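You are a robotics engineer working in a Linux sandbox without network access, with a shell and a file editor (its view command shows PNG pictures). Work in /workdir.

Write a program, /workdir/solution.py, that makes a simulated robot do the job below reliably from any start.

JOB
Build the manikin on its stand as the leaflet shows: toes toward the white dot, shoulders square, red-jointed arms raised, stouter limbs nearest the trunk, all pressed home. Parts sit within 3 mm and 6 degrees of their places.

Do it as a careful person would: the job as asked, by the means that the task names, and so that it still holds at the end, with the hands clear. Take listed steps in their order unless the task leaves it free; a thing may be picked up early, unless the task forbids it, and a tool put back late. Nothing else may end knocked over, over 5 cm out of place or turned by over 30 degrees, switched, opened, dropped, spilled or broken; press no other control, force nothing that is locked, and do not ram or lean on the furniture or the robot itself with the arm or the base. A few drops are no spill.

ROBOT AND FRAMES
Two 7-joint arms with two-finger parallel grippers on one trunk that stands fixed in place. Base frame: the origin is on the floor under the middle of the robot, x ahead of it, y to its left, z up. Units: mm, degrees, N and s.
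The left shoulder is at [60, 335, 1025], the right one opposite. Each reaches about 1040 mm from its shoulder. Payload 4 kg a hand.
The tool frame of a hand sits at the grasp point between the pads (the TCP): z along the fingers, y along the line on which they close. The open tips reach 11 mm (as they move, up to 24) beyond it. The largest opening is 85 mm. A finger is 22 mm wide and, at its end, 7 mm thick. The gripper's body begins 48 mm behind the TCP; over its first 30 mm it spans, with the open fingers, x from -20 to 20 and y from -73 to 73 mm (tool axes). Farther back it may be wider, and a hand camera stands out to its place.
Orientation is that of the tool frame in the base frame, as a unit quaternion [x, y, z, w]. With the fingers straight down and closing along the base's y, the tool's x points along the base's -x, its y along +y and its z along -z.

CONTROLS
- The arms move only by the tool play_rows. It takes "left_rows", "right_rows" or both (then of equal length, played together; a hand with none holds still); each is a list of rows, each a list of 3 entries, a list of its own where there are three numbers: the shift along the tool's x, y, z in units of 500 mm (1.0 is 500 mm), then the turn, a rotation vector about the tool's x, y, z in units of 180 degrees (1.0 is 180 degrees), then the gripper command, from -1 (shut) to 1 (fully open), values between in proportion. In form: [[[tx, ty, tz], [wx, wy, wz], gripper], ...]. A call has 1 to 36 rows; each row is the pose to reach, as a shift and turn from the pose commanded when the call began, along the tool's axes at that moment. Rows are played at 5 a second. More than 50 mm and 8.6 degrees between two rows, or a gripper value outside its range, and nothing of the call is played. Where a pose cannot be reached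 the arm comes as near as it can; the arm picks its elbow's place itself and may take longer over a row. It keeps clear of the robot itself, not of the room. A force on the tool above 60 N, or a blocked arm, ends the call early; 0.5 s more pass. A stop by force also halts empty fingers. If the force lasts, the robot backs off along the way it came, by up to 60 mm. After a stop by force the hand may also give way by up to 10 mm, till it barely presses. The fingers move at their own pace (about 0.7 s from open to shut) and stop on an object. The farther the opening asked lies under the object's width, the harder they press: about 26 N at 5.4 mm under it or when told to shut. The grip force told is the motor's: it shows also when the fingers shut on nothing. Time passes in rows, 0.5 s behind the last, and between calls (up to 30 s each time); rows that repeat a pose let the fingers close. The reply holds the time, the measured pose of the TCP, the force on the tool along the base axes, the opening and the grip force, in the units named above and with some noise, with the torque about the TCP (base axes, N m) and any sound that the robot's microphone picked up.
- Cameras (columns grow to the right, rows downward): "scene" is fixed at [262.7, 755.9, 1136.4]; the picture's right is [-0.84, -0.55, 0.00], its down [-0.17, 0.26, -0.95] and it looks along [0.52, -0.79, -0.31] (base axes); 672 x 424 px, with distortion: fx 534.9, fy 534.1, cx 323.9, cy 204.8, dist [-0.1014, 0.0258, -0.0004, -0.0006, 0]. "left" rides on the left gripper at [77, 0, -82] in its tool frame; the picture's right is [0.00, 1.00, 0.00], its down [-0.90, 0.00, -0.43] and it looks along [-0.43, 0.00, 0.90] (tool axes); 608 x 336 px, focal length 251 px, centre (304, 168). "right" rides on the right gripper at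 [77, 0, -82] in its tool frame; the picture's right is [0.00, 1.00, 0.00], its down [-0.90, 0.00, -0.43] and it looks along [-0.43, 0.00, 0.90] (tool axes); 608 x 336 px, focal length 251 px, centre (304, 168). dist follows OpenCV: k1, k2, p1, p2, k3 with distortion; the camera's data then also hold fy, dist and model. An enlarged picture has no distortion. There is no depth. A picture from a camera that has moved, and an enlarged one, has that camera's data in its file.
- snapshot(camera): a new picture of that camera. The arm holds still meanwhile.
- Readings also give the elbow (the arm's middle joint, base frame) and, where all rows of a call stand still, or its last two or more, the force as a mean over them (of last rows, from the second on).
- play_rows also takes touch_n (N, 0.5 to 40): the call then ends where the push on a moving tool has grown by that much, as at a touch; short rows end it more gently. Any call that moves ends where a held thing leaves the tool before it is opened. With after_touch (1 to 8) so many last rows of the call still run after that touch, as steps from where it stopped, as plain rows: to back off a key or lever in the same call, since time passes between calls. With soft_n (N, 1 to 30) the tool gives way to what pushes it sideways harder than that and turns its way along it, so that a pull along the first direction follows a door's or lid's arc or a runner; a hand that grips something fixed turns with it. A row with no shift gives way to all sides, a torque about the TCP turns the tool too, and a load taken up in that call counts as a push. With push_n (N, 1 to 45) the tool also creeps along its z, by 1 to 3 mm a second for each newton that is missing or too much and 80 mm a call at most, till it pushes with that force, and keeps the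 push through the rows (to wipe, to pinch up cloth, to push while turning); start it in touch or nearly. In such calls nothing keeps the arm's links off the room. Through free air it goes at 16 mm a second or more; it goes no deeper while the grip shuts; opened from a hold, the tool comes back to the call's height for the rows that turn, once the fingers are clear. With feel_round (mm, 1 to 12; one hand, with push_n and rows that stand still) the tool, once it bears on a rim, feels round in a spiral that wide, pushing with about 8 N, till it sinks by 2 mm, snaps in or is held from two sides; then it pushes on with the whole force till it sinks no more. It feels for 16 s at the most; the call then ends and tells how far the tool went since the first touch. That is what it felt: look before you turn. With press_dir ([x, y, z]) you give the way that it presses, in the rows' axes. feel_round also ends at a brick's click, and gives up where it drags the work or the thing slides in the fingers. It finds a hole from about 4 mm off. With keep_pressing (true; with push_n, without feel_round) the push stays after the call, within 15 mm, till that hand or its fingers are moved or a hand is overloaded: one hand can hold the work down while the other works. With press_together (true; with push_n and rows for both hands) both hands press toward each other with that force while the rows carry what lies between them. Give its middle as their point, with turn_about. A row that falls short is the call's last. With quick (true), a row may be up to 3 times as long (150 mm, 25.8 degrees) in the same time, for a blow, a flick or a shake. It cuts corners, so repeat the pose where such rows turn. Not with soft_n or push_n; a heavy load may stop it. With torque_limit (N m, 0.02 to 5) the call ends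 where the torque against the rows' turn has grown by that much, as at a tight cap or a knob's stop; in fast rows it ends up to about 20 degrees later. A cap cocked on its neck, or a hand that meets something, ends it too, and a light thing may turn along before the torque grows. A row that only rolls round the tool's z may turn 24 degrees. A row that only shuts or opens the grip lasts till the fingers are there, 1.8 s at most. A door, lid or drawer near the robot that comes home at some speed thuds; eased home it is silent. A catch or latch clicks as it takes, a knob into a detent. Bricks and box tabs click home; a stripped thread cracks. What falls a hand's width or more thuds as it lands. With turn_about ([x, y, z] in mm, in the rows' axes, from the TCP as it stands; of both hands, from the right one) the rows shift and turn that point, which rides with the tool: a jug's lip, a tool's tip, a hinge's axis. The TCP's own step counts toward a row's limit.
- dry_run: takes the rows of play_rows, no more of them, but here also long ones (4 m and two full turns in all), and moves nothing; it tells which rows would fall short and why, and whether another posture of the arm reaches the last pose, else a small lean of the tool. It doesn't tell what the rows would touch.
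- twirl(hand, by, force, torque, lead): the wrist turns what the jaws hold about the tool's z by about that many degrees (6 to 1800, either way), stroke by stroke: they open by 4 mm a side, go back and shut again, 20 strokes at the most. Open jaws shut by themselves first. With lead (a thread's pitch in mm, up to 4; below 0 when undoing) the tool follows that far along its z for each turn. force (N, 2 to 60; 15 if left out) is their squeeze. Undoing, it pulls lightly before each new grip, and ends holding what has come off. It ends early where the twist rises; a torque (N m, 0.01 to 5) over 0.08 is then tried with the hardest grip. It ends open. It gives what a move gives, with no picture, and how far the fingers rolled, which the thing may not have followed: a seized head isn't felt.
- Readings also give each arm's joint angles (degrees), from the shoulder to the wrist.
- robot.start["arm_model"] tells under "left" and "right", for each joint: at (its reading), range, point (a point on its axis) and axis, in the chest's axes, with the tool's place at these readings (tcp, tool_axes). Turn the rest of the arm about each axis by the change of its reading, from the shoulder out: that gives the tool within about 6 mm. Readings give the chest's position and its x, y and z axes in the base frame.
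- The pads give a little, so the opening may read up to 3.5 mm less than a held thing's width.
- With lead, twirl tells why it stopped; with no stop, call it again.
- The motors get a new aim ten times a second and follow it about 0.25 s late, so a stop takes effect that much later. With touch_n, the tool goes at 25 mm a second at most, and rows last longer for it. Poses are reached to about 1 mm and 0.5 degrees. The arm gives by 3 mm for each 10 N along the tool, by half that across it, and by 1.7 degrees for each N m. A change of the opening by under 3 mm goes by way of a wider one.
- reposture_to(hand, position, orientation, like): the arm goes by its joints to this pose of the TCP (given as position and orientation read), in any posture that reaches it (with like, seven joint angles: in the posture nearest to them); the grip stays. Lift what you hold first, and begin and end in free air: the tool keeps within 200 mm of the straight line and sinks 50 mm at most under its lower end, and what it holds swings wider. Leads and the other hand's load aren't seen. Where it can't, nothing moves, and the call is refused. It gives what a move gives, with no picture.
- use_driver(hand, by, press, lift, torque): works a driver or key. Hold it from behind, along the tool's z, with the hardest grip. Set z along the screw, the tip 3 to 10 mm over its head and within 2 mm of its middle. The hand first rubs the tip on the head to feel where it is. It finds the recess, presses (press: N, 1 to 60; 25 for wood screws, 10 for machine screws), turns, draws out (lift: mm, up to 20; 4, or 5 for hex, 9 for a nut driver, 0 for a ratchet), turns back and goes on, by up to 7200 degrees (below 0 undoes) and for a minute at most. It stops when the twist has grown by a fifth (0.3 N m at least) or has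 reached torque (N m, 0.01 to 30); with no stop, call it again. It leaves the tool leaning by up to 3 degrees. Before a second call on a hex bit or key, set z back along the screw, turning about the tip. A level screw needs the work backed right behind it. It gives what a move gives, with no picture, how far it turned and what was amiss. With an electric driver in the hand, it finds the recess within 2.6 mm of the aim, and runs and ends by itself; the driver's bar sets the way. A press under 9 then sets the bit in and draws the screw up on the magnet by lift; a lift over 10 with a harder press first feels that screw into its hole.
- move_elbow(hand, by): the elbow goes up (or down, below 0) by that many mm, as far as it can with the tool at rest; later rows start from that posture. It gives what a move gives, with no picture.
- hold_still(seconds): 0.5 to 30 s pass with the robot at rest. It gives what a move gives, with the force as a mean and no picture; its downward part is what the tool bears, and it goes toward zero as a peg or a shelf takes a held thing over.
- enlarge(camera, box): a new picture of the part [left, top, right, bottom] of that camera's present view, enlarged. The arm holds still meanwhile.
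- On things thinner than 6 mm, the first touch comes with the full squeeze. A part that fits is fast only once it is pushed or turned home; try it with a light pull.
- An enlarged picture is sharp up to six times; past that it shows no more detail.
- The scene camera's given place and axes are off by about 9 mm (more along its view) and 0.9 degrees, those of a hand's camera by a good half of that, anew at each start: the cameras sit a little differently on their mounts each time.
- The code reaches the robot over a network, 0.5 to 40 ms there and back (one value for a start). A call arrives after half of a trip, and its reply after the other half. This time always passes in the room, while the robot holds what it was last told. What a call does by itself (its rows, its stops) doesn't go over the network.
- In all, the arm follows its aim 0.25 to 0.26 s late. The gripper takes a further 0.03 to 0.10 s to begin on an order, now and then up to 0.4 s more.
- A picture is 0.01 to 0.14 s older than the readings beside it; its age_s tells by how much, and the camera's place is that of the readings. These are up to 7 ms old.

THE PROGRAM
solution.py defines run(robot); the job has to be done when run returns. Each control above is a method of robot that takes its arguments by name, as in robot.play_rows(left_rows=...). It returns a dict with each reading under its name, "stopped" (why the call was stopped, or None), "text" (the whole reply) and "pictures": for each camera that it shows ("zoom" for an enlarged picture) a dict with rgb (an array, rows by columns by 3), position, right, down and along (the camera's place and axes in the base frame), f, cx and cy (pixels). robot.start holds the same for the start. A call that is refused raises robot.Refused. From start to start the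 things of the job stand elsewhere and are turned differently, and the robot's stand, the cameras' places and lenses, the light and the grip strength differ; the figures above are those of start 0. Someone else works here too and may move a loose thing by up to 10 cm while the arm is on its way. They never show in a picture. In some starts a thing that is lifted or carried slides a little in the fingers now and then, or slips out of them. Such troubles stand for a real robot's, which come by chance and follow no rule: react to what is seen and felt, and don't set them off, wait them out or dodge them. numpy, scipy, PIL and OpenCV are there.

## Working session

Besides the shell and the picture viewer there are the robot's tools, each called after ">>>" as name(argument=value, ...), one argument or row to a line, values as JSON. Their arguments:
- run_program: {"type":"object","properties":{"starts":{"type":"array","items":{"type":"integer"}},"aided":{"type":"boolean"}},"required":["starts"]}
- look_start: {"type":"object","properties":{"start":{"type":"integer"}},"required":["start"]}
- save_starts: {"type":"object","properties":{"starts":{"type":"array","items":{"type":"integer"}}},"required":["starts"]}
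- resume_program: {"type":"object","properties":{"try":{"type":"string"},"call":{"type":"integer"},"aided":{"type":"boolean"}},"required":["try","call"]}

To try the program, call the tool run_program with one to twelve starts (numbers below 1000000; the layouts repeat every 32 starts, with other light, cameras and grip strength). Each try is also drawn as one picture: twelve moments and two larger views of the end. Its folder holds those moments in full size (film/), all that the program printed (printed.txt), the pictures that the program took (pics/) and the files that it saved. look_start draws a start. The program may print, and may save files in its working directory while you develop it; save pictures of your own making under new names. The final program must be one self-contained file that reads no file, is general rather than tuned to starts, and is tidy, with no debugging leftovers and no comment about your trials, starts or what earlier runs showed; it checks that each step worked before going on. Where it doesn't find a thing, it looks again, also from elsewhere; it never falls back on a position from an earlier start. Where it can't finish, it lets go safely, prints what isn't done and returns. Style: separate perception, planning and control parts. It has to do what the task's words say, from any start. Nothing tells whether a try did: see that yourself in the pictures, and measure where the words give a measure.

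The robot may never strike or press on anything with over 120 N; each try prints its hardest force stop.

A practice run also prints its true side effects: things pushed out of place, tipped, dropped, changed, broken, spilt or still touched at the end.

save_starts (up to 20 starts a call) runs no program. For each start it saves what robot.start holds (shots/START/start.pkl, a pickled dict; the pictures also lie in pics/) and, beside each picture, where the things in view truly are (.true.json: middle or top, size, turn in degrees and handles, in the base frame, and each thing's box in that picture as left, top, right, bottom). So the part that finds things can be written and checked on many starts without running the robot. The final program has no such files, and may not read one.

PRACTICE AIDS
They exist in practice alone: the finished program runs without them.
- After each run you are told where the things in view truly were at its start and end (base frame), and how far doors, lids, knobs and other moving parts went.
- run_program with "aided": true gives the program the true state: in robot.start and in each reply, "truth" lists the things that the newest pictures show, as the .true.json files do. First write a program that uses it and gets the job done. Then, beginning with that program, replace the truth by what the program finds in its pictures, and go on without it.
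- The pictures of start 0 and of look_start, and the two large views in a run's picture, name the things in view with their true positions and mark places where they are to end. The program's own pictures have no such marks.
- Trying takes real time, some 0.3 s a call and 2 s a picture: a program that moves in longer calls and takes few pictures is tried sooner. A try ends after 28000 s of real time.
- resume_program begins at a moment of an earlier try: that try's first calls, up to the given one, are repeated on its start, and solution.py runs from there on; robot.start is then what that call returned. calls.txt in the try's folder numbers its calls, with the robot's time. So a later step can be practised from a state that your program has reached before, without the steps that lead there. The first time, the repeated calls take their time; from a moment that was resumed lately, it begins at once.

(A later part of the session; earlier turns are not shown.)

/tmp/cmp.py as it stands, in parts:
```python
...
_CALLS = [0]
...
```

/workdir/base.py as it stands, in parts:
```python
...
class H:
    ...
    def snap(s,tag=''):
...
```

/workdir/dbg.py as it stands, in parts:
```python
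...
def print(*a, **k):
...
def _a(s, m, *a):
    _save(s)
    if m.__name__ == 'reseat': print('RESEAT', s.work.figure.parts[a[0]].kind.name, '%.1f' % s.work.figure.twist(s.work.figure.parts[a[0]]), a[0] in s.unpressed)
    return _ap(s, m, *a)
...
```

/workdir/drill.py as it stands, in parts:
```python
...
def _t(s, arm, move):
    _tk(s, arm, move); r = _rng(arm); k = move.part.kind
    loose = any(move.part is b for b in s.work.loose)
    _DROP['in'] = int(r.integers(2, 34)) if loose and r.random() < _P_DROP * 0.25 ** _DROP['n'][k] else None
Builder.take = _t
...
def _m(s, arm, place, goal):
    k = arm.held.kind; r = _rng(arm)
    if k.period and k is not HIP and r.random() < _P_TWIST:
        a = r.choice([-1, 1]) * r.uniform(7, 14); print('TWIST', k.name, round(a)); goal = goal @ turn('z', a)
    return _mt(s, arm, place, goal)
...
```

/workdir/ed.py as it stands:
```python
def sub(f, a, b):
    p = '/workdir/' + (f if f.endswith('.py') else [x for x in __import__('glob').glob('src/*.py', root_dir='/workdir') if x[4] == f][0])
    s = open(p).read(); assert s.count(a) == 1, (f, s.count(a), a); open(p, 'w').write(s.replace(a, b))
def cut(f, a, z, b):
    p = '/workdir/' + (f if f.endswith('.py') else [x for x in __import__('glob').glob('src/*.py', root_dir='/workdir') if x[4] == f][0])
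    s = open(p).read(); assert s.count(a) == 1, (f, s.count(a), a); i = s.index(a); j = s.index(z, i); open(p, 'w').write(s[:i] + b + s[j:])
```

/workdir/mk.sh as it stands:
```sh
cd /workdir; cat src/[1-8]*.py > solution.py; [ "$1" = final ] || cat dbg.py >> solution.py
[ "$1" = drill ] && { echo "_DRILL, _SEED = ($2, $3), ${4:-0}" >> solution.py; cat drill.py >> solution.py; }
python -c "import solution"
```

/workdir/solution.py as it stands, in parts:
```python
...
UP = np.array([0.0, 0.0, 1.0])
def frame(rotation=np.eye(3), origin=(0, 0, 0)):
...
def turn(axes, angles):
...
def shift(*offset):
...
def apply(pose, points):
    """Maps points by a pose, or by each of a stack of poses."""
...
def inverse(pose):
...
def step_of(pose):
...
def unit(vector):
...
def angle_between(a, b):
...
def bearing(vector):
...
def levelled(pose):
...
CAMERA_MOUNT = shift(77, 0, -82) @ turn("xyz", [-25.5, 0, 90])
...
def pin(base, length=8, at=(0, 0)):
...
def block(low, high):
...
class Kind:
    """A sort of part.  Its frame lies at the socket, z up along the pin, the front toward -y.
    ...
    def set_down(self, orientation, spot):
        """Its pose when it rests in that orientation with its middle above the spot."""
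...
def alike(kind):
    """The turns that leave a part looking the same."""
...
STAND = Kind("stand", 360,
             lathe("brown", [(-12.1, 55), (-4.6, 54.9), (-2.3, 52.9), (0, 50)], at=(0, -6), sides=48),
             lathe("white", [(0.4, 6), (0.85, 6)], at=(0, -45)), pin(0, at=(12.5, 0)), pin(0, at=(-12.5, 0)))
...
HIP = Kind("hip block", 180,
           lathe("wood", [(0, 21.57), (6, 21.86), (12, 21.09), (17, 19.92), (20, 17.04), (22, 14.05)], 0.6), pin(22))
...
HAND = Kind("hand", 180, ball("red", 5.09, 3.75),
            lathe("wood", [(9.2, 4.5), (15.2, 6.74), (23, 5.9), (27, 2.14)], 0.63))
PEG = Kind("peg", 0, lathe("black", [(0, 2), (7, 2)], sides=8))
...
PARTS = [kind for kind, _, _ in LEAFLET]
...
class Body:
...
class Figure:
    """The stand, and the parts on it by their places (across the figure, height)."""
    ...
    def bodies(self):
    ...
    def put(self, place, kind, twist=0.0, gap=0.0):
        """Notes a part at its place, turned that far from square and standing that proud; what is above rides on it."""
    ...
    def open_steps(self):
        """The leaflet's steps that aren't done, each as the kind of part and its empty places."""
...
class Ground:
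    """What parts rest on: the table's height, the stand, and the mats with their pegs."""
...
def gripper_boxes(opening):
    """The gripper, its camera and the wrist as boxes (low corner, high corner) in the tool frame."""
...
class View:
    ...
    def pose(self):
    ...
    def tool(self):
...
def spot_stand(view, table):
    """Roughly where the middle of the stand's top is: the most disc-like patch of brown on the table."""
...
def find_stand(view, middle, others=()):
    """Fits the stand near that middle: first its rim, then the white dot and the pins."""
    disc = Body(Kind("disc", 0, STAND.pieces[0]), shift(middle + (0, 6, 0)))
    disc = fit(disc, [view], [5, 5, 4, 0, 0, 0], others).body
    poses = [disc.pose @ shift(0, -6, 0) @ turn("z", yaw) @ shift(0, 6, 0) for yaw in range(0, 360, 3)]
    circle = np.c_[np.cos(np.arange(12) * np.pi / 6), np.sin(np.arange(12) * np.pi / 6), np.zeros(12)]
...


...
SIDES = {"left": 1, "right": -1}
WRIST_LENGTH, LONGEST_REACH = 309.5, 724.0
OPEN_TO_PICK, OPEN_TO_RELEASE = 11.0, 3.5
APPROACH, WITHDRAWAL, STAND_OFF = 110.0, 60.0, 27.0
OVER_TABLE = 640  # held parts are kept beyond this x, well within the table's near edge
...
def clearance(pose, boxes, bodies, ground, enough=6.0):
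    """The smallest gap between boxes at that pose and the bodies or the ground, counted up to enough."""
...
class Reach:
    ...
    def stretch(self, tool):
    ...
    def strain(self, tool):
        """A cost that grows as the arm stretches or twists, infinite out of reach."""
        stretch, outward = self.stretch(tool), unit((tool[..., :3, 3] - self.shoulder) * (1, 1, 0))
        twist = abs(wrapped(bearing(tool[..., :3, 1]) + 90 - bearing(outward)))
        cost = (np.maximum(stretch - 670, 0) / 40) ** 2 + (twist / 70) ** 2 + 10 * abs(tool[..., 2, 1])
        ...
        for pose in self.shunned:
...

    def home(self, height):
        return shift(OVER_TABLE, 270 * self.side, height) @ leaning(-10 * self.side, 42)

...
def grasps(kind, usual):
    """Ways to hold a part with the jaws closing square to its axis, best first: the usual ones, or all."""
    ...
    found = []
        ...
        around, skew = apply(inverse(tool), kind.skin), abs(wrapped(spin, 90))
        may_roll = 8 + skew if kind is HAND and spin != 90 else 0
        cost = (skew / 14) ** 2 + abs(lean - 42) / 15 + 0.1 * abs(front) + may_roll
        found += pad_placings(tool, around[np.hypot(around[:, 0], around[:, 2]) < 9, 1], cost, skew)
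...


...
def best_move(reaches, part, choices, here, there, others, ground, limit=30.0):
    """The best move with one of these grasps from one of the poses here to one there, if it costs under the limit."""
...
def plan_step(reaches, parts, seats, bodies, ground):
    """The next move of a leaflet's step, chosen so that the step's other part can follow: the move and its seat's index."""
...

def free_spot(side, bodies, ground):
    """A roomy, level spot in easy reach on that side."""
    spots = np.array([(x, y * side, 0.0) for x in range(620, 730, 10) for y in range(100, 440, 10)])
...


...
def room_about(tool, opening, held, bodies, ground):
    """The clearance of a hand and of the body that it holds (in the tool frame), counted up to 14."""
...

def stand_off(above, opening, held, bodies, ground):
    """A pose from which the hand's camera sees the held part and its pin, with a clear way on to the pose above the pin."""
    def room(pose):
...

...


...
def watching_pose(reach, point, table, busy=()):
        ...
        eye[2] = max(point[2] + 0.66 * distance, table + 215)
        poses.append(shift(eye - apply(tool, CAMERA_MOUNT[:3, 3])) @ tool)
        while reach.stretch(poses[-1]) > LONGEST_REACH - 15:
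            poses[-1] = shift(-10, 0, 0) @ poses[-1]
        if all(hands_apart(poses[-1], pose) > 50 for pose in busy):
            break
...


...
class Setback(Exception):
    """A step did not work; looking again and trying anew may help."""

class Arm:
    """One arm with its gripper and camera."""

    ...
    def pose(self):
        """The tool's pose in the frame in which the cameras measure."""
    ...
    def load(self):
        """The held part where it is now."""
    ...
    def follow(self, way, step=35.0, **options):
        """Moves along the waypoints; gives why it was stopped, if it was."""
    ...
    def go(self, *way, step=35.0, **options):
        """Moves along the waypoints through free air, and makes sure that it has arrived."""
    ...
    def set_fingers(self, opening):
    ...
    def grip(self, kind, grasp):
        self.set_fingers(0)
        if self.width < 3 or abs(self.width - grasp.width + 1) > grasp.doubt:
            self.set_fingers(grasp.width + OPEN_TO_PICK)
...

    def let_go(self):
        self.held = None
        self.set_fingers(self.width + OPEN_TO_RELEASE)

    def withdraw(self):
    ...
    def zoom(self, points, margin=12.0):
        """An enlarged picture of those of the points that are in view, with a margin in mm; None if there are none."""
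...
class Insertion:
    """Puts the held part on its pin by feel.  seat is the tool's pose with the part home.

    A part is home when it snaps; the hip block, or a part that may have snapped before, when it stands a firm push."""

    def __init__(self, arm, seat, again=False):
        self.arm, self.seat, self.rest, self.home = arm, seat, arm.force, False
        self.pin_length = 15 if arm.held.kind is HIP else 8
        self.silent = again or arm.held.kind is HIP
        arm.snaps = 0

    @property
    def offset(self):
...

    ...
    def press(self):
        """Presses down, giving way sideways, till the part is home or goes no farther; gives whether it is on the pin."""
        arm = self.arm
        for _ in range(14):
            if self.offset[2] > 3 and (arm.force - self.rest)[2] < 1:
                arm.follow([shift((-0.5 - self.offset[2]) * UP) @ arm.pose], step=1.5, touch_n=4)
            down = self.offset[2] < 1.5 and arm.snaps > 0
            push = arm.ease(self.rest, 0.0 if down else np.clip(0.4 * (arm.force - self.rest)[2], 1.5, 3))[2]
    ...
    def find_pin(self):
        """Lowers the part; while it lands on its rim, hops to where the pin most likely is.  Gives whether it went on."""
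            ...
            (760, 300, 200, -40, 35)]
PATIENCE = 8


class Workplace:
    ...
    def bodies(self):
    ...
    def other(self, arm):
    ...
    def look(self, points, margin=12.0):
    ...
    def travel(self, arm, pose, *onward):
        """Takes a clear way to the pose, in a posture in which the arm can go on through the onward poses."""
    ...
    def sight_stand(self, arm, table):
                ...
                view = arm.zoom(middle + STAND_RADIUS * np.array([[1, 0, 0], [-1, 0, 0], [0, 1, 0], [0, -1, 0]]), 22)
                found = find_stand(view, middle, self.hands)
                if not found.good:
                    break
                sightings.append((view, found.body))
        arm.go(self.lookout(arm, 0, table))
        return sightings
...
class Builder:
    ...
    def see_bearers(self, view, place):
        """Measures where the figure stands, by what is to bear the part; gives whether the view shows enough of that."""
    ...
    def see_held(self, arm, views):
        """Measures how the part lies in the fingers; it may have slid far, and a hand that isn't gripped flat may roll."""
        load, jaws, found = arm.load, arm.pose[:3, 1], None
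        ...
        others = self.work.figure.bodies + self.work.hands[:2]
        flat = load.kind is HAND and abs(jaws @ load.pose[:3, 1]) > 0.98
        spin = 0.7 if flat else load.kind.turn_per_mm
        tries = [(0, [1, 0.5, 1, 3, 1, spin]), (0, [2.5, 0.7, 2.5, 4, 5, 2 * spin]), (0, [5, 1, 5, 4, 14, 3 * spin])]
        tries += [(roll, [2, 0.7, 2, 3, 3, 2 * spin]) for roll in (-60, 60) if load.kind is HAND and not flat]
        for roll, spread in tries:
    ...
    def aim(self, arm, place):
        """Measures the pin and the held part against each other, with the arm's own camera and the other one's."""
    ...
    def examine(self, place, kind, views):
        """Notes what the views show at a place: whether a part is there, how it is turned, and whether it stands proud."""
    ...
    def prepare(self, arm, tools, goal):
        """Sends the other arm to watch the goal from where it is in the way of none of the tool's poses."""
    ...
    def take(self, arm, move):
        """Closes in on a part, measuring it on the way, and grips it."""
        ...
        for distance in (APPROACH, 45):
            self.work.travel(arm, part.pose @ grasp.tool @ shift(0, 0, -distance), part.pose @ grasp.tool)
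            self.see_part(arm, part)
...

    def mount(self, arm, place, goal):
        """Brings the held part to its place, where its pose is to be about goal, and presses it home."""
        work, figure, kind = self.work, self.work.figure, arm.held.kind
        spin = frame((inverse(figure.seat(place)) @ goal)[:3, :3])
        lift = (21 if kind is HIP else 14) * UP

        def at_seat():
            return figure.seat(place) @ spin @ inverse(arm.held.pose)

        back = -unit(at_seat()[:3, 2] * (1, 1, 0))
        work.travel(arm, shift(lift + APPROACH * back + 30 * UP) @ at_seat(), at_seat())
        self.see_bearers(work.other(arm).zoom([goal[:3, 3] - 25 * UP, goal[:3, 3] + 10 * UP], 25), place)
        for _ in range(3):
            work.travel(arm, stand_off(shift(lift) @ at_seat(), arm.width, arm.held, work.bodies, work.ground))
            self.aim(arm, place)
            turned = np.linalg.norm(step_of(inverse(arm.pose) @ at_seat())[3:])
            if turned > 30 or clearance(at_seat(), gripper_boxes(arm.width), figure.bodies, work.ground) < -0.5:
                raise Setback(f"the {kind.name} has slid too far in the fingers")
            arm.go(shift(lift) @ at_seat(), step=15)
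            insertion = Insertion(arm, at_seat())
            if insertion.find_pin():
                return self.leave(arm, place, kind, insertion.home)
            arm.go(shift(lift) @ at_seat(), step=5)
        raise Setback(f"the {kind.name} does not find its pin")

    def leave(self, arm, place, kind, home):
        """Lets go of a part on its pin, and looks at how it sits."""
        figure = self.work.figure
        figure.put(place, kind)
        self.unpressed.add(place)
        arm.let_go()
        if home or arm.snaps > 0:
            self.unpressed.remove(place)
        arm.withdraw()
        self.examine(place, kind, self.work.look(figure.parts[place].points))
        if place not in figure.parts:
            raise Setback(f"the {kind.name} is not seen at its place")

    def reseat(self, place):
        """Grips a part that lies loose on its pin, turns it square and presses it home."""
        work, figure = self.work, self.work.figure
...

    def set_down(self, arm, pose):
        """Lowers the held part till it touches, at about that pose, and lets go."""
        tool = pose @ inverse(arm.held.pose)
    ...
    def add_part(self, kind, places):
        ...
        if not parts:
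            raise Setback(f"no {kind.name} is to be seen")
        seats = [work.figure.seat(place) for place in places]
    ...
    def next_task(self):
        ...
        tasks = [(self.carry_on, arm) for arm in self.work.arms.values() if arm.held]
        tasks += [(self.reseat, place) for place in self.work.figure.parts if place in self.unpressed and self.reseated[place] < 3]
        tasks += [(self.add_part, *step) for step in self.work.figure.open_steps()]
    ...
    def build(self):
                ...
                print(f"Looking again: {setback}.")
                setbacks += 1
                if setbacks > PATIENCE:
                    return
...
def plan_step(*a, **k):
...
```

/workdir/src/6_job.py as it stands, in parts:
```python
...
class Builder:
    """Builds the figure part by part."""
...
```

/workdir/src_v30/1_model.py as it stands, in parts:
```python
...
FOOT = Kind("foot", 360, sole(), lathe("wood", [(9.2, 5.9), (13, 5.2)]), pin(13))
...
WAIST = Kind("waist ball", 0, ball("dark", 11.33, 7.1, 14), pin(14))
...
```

```bash
cd /workdir; python - <<'E'
from ed import *
# --- calibration
sub('6', '''                found = find_stand(view, middle, self.hands)
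                if not found.good:
                    break
                sightings.append((view, found.body))
''', '''                guesses = [guess for guess in (middle, spot_stand(view, table)) if guess is not None]
                found = max((find_stand(view, guess, self.hands) for guess in guesses), key=lambda found: found.support)
                if found.good:
                    sightings.append((view, found.body))
                    middle = apply(found.body.pose, (0, -6, 0))
''')
sub('3', "[5, 5, 4, 0, 0, 0], others).body", "[5, 5, 6, 0, 0, 0], others).body")
# --- reach
sub('4', '''        stretch, outward = self.stretch(tool), unit((tool[..., :3, 3] - self.shoulder) * (1, 1, 0))
''', '''        stretch = np.maximum(self.stretch(tool), self.stretch(tool @ shift(0, 0, -WITHDRAWAL)))
        outward = unit((tool[..., :3, 3] - self.shoulder) * (1, 1, 0))
''')
sub('4', '''    def home(self, height):
''', '''    def drawn_in(self, tool):
        """The pose, shifted toward the shoulder as far as it takes to be in reach."""
        wrist = tool[:3, 3] - WRIST_LENGTH * tool[:3, 2] - self.shoulder
        return shift(-max(self.stretch(tool) - LONGEST_REACH + 15, 0) * unit(wrist)) @ tool

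    def home(self, height):
''')
sub('4', '''        poses.append(shift(eye - apply(tool, CAMERA_MOUNT[:3, 3])) @ tool)
        while reach.stretch(poses[-1]) > LONGEST_REACH - 15:
            poses[-1] = shift(-10, 0, 0) @ poses[-1]
''', '''        poses.append(reach.drawn_in(shift(eye - apply(tool, CAMERA_MOUNT[:3, 3])) @ tool))
''')
sub('6', "self.work.travel(arm, part.pose @ grasp.tool @ shift(0, 0, -distance), part.pose @ grasp.tool)",
         "self.work.travel(arm, arm.reach.drawn_in(part.pose @ grasp.tool @ shift(0, 0, -distance)), part.pose @ grasp.tool)")
# --- grasps of the hand
sub('4', '''        may_roll = 8 + skew if kind is HAND and spin != 90 else 0
''', '''        may_roll = skew if kind is HAND else 0
''')
sub('4', '''def free_spot(side, bodies, ground):
''', '''def plan_turn(reaches, part, angle, bodies, ground):
    """The best way to grip a part where it stands and turn it by that angle about its axis, or None."""
    others, poses = [body for body in bodies if body is not part], part.pose @ alike(part.kind)
    ends = [(pose[None], pose[None] @ turn("z", angle)) for pose in poses] if part.kind.period else [(poses, poses)]
    moves = [best_move(reaches, part, grasps(part.kind, False), here, there, others, ground) for here, there in ends]
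    return min(filter(None, moves), key=lambda move: move.cost, default=None)


def free_spot(side, bodies, ground):
''')
sub('4', '''def stand_off(above, opening, held, bodies, ground):
''', '''def halt_before(reach, start, above, opening, held, bodies, ground):
    """Where a hand that comes from start waits, well clear of the figure, before it goes on to the pose above the pin."""
    from_side = (start - above)[1, 3] * reach.side > 30
    away = unit(np.array([-0.2, reach.side, 0])) if from_side else np.array([-1.0, 0, 0])
    poses = [reach.drawn_in(shift(HALT * away + rise * UP) @ above) for rise in (10, 35, 70, 120)]
    return next((pose for pose in poses if room_about(pose, opening, held, bodies, ground) > 12), poses[-1])


def stand_off(above, opening, held, bodies, ground):
''')
sub('4', "APPROACH, WITHDRAWAL, STAND_OFF = 110.0, 60.0, 27.0", "APPROACH, WITHDRAWAL, HALT, STAND_OFF = 110.0, 60.0, 85.0, 27.0")
# --- control
sub('5', '''class Arm:
''', '''class Missing(Setback):
    """A part was not found, although the whole table has been searched."""


class Arm:
''')
sub('5', '''        self.set_fingers(0)
        if self.width < 3''', '''        self.snaps = 0
        self.set_fingers(0)
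        if self.width < 3''')
sub('5', '''    def let_go(self):
        self.held = None
        self.set_fingers(self.width + OPEN_TO_RELEASE)
''', '''    def let_go(self, by=OPEN_TO_RELEASE):
        self.held = None
        self.set_fingers(self.width + by)
''')
sub('5', '''    A part is home when it snaps; the hip block, or a part that may have snapped before, when it stands a firm push."""

    def __init__(self, arm, seat, again=False):
        self.arm, self.seat, self.rest, self.home = arm, seat, arm.force, False
        self.pin_length = 15 if arm.held.kind is HIP else 8
        self.silent = again or arm.held.kind is HIP
        arm.snaps = 0
''', '''    A part is home when it snaps; the hip block, or a part that may have snapped before, when it stands a firm push.
    A part that is put on loosely is left short of its snap."""

    def __init__(self, arm, seat, again=False, loosely=False):
        self.arm, self.seat, self.rest, self.home = arm, seat, arm.force, False
        self.pin_length = 15 if arm.held.kind is HIP else 8
        self.silent, self.loosely = again or arm.held.kind is HIP, loosely
''')
sub('5', '''        arm = self.arm
        for _ in range(14):
            if self.offset[2] > 3 and (arm.force - self.rest)[2] < 1:
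                arm.follow([shift((-0.5 - self.offset[2]) * UP) @ arm.pose], step=1.5, touch_n=4)
''', '''        arm, goal = self.arm, 3.3 if self.loosely else -0.5
        for _ in range(14):
            if self.offset[2] > max(goal + 1, 3) and (arm.force - self.rest)[2] < 1:
                arm.follow([shift((goal - self.offset[2]) * UP) @ arm.pose], step=1.5, touch_n=4)
            if self.loosely and self.offset[2] <= goal + 1:
                break
''')
# --- job
sub('6', '''it may have slid far, and a hand that isn't gripped flat may roll."""''', '''it may have slid far, and a hand may have rolled."""''')
sub('6', '''        flat = load.kind is HAND and abs(jaws @ load.pose[:3, 1]) > 0.98
        spin = 0.7 if flat else load.kind.turn_per_mm
''', '''        spin = min(load.kind.turn_per_mm, 4)
''')
sub('6', '''for roll in (-60, 60) if load.kind is HAND and not flat]''', '''for roll in (-70, -35, 35, 70) if load.kind is HAND]''')
cut('6', '''    def mount(self, arm, place, goal):
''', '''    def set_down(self, arm, pose):
''', '''    def mount(self, arm, place, goal):
        """Brings the held part to its place, where its pose is to be about goal, and presses it home.

        A hand's turn can't be told well between the fingers, so it is only put on loosely for now."""
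        work, figure, kind = self.work, self.work.figure, arm.held.kind
        spin = frame((inverse(figure.seat(place)) @ goal)[:3, :3])
        lift = shift((21 if kind is HIP else 14) * UP)

        def at_seat():
            return figure.seat(place) @ spin @ inverse(arm.held.pose)

        def turn_needed():
            return np.linalg.norm(step_of(inverse(arm.pose) @ at_seat())[3:])

        work.travel(arm, halt_before(arm.reach, arm.pose, lift @ at_seat(), arm.width, arm.held, work.bodies, work.ground), at_seat())
        self.see_bearers(work.other(arm).zoom([goal[:3, 3] - 25 * UP, goal[:3, 3] + 10 * UP], 25), place)
        for _ in range(3):
            work.travel(arm, stand_off(lift @ at_seat(), arm.width, arm.held, work.bodies, work.ground))
            self.aim(arm, place)
            if kind is HAND and turn_needed() > 20:
                spin = frame((inverse(figure.seat(place)) @ levelled(arm.load.pose))[:3, :3])
            if turn_needed() > 30 or clearance(at_seat(), gripper_boxes(arm.width), figure.bodies, work.ground) < -0.5:
                raise Setback(f"the {kind.name} has slid too far in the fingers")
            arm.go(lift @ at_seat(), step=15)
            insertion = Insertion(arm, at_seat(), loosely=kind is HAND)
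            if insertion.find_pin():
                return self.leave(arm, place, insertion.home)
            arm.go(lift @ at_seat(), step=5)
        raise Setback(f"the {kind.name} does not find its pin")

    def leave(self, arm, place, home):
        """Lets go of a part on its pin, and looks at how it sits."""
        figure, kind = self.work.figure, arm.held.kind
        figure.put(place, kind, figure.twist(arm.load))
        self.unpressed.add(place)
        arm.let_go(OPEN_TO_PICK if kind is HAND else OPEN_TO_RELEASE)
        if home or arm.snaps > 0:
            self.unpressed.remove(place)
        arm.withdraw()
        self.examine(place, kind, self.work.look(figure.parts[place].points))
        if place not in figure.parts:
            raise Setback(f"the {kind.name} is not seen at its place")

    def reseat(self, place):
        """Grips a part that sits loose on its pin, and turns it square or, if it is that, presses it home."""
        work, figure = self.work, self.work.figure
        seat, part = figure.seat(place), figure.parts[place]
        self.reseated[place] += 1
        move = plan_turn(work.reaches, part, -figure.twist(part), work.bodies, work.ground)
        if move is None:
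            return
        arm, grasp = work.arms[move.hand], move.grasp
        self.prepare(arm, [move.taken @ grasp.tool, move.left @ grasp.tool], seat)
        self.take(arm, move)
        twist = figure.twist(part) if part.kind is not HIP else 0
        way = [part.pose @ turn("z", angle) @ grasp.tool for angle in np.linspace(0, -twist, int(abs(twist) / 3) + 2)[1:]]
        only_turn, home = abs(twist) > 5 and self.reseated[place] < RESEATS - 1, False
        try:
            if abs(twist) > 2:
                arm.go(*way)
            if not only_turn:
                down = shift((seat[2, 3] - part.pose[2, 3]) * UP)
                insertion = Insertion(arm, down @ way[-1], again=self.reseated[place] > 1)
                insertion.press()
                home = insertion.home
        except Setback:
            arm.let_go()
            raise
        self.leave(arm, place, home)
        if only_turn:
            raise Setback(f"the stand may have turned with the {part.kind.name}")

''')
sub('6', "PATIENCE = 8\n", "PATIENCE, RESEATS = 8, 5\n")
sub('6', "self.reseated[place] < 3]", "self.reseated[place] < RESEATS]")
sub('6', '''raise Setback(f"no {kind.name} is to be seen")''', '''raise Missing(f"no {kind.name} is to be seen")''')
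sub('6', "                setbacks += 1\n", "                setbacks += 3 if isinstance(setback, Missing) else 1\n")
sub('6', '''        arm.let_go()
        arm.set_fingers(arm.opening + 4)
''', '''        arm.let_go(OPEN_TO_RELEASE + 4)
''')
sub('dbg.py', "    if m.__name__ == 'reseat': print('RESEAT',", "    if m.__name__ == 'reseat': print(' RESEAT',")
E
sh mk.sh; cat > t17.py <<'E'
# offline planning of whole builds from the saved starts' truth
import sys, json, pickle, time, glob
from solution import *
import solution as S, builtins; print = builtins.print
KINDS = {k.name: k for k in PARTS}
def world(n):
    st = pickle.load(open(f'shots/{n}/start.pkl', 'rb')); things = {}
    for f in glob.glob(f'shots/{n}/pics/*.true.json'):
        d = json.load(open(f)); d = d if isinstance(d, list) else d.get('things', d)
        for t in d: things[(t['name'], tuple(t.get('centre') or t.get('top')))] = t
    return st, list(things.values())
if __name__ == '__main__':
    st, T = world(int(sys.argv[1])); print(T[:3], len(T))
E
python t17.py 12
```

```text
[{'name': 'manikin stand', 'centre': [735.0, -44.0, 753.0], 'size': [110.0, 110.0, 26.0], 'yaw': -87.0, 'tilt': 0, 'foot_top_z': [740.0, 766.0], 'box': [131, 206, 184, 252]}, {'name': 'manikin hip block', 'centre': [758.0, 288.0, 764.0], 'size': [41.0, 26.0, 30.0], 'yaw': -85.0, 'tilt': 0, 'foot_top_z': [749.0, 779.0], 'box': [331, 239, 354, 257]}, {'name': 'manikin foot', 'centre': [676.0, 231.0, 759.0], 'size': [13.0, 30.0, 21.0], 'yaw': -85.0, 'tilt': 0, 'foot_top_z': [749.0, 770.0], 'box': [308, 200, 317, 219]}] 16
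```

```bash
cd /workdir; python - <<'E'
from ed import *
sub('6', '''        if only_turn:
            raise''', '''        if abs(twist) > 2 and not arm.snaps:
            raise''')
sub('6', '''        if home or arm.snaps > 0:
            self.unpressed.remove(place)
        arm.withdraw()
''', '''        arm.withdraw()
        if home or arm.snaps > 0:
            self.unpressed.remove(place)
''')
E
sh mk.sh final; cat > t17.py <<'E'
# offline planning of whole builds from the saved starts' truth
import sys, json, pickle, time, glob
from solution import *
import solution as S, builtins; print = builtins.print
np.set_printoptions(precision=1, suppress=True, linewidth=170)
KINDS = {k.name: k for k in PARTS + [STAND]}
def world(n):
    st = pickle.load(open(f'shots/{n}/start.pkl', 'rb')); things = {}
    for f in glob.glob(f'shots/{n}/pics/*.true.json'):
        d = json.load(open(f)); d = d if isinstance(d, list) else d.get('things', d)
        for t in d: things[(t['name'], tuple(t.get('centre') or t.get('top')))] = t
    class R: start = st
    arms = {n: Arm(R, n) for n in SIDES}; bodies = []
    for t in things.values():
        k = KINDS.get(t['name'][8:])
        if k:
            R_ = turn('z', t['yaw']); c = np.array(t['centre']); o = c - apply(R_, k.centre); o[2] = 758 if k is STAND else 749
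            bodies.append(Body(k, shift(o) @ R_))
    stand = next(b for b in bodies if b.kind is STAND); loose = [b for b in bodies if b is not stand]
    g = Ground(740, stand, [Body(Kind('mat', 180, block((-90, -135, 0), (90, 135, 9))), shift(720, y, 740)) for y in (280, -300)], [Body(PEG, b.pose) for b in loose])
    return {n: a.reach for n, a in arms.items()}, Figure(stand), loose, g
def show(m): 
    t, l = m.taken @ m.grasp.tool, m.left @ m.grasp.tool
    return f'{m.hand[0]} az {bearing(t[:3,2]):.0f}>{bearing(l[:3,2]):.0f} ln {angle_between(t[:3,2],-UP):.0f} w{m.grasp.width:.0f} c{m.cost:.1f}'
if __name__ == '__main__':
  for n in sys.argv[1:]:
    reaches, fig, loose, g = world(n); out = []
    while fig.open_steps():
        kind, places = fig.open_steps()[0]; parts = [b for b in loose if b.kind is kind]
        if not parts: fig.put(places[0], kind); continue
        m, i = plan_step(reaches, parts, [fig.seat(p) for p in places], fig.bodies + loose, g)
        if m is None: out.append(f'{kind.name} NONE'); fig.put(places[0], kind); continue
        loose.remove(m.part); held = Body(kind, inverse(m.grasp.tool)); above = shift(14 * UP) @ m.left @ m.grasp.tool
        h = halt_before(reaches[m.hand], shift(25 * UP) @ m.taken @ m.grasp.tool, above, m.grasp.width, held, fig.bodies + loose, g)
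        fig.put(places[i], kind, 0)
        if m.cost > 5 or (h - above)[2, 3] > 40 or kind is HAND: out.append(f'{kind.name} {show(m)} halt {(h - above)[:3, 3].round()}')
        if kind is HAND:
            for tw in (0, 60):
                fig.put(places[i], kind, tw); t0 = time.time(); m = plan_turn(reaches, fig.parts[places[i]], -tw, fig.bodies + loose, g); out.append(f'turn{tw} ' + (show(m) if m else 'NONE') + ' %.1fs' % (time.time() - t0))
            fig.put(places[i], kind, 0)
    print(n, ' | '.join(out))
E
(python t17.py 0 4 12 13 & python t17.py 5 15 16 19; wait) 2>&1 | cut -c1-520
```

```text
5 hand l az -2>21 ln 45 w13 c1.0 halt [-17.  83.  10.] | turn0 r az 21>21 ln 45 w13 c0.4 0.8s | turn60 l az -9>-69 ln 45 w8 c1.6 0.7s
15 hand l az -7>-23 ln 45 w13 c0.6 halt [-17.  83.  10.] | turn0 l az -23>-23 ln 45 w13 c0.3 0.6s | turn60 r az 37>-23 ln 45 w13 c0.8 0.6s
16 hand l az -10>-34 ln 45 w13 c0.6 halt [-17.  83.  10.] | turn0 l az -34>-34 ln 45 w13 c0.4 0.5s | turn60 l az 26>-34 ln 45 w13 c1.2 0.5s
19 hand l az 1>-26 ln 35 w13 c0.7 halt [-17.  83.  10.] | turn0 l az -26>-26 ln 45 w13 c0.3 0.5s | turn60 r az 34>-26 ln 45 w13 c0.9 0.5s
0 hand l az 8>-21 ln 45 w13 c0.6 halt [-17.  83.  10.] | turn0 l az -21>-21 ln 45 w13 c0.3 0.7s | turn60 r az 39>-21 ln 45 w13 c1.0 0.7s
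4 hand l az 10>8 ln 45 w13 c0.9 halt [-17.  83.  10.] | turn0 r az 8>8 ln 45 w13 c0.4 0.7s | turn60 r az 68>8 ln 45 w13 c0.8 0.7s
12 hand l az 5>3 ln 45 w13 c0.8 halt [-17.  83.  10.] | turn0 r az 3>3 ln 45 w13 c0.5 0.6s | turn60 r az 63>3 ln 45 w13 c0.7 0.6s
13 hand l az 2>2 ln 45 w13 c0.7 halt [-17.  83.  10.] | turn0 l az 2>2 ln 45 w13 c0.6 0.5s | turn60 r az 62>2 ln 45 w13 c0.7 0.6s
```

```bash
cd /workdir; python - <<'E'
from ed import *
sub('drill.py', "r.random() < _P_DROP * 0.25", "r.random() < _P_DROP * {FOOT: 3, WAIST: 2.5, HAND: 1.5}.get(k, 1) * 0.25")
sub('drill.py', "if k.period and k is not HIP and r.random() < _P_TWIST:", "if k is HAND and r.random() < _P_TWIST:")
sub('drill.py', "r.uniform(7, 14)", "r.uniform(5, 25)")
sub('drill.py', "r.integers(2, 34)", "r.integers(2, 26)")
open('drill.py', 'a').write('''PATIENCE = 5
_ts = Builder.take_stock
def _t3(s):
    if _CALLS[0] > 1700: raise RuntimeError('drill time is up')
    _ts(s)
Builder.take_stock = _t3
''')
E
find runs -name 'fit[0-9]*.pkl' -delete -o -name 'state[0-9]*.pkl' -delete; rm -rf runs/034_*/pics; sh mk.sh drill 0.2 0.5 2; du -sh runs
```

```text
662M	runs
```

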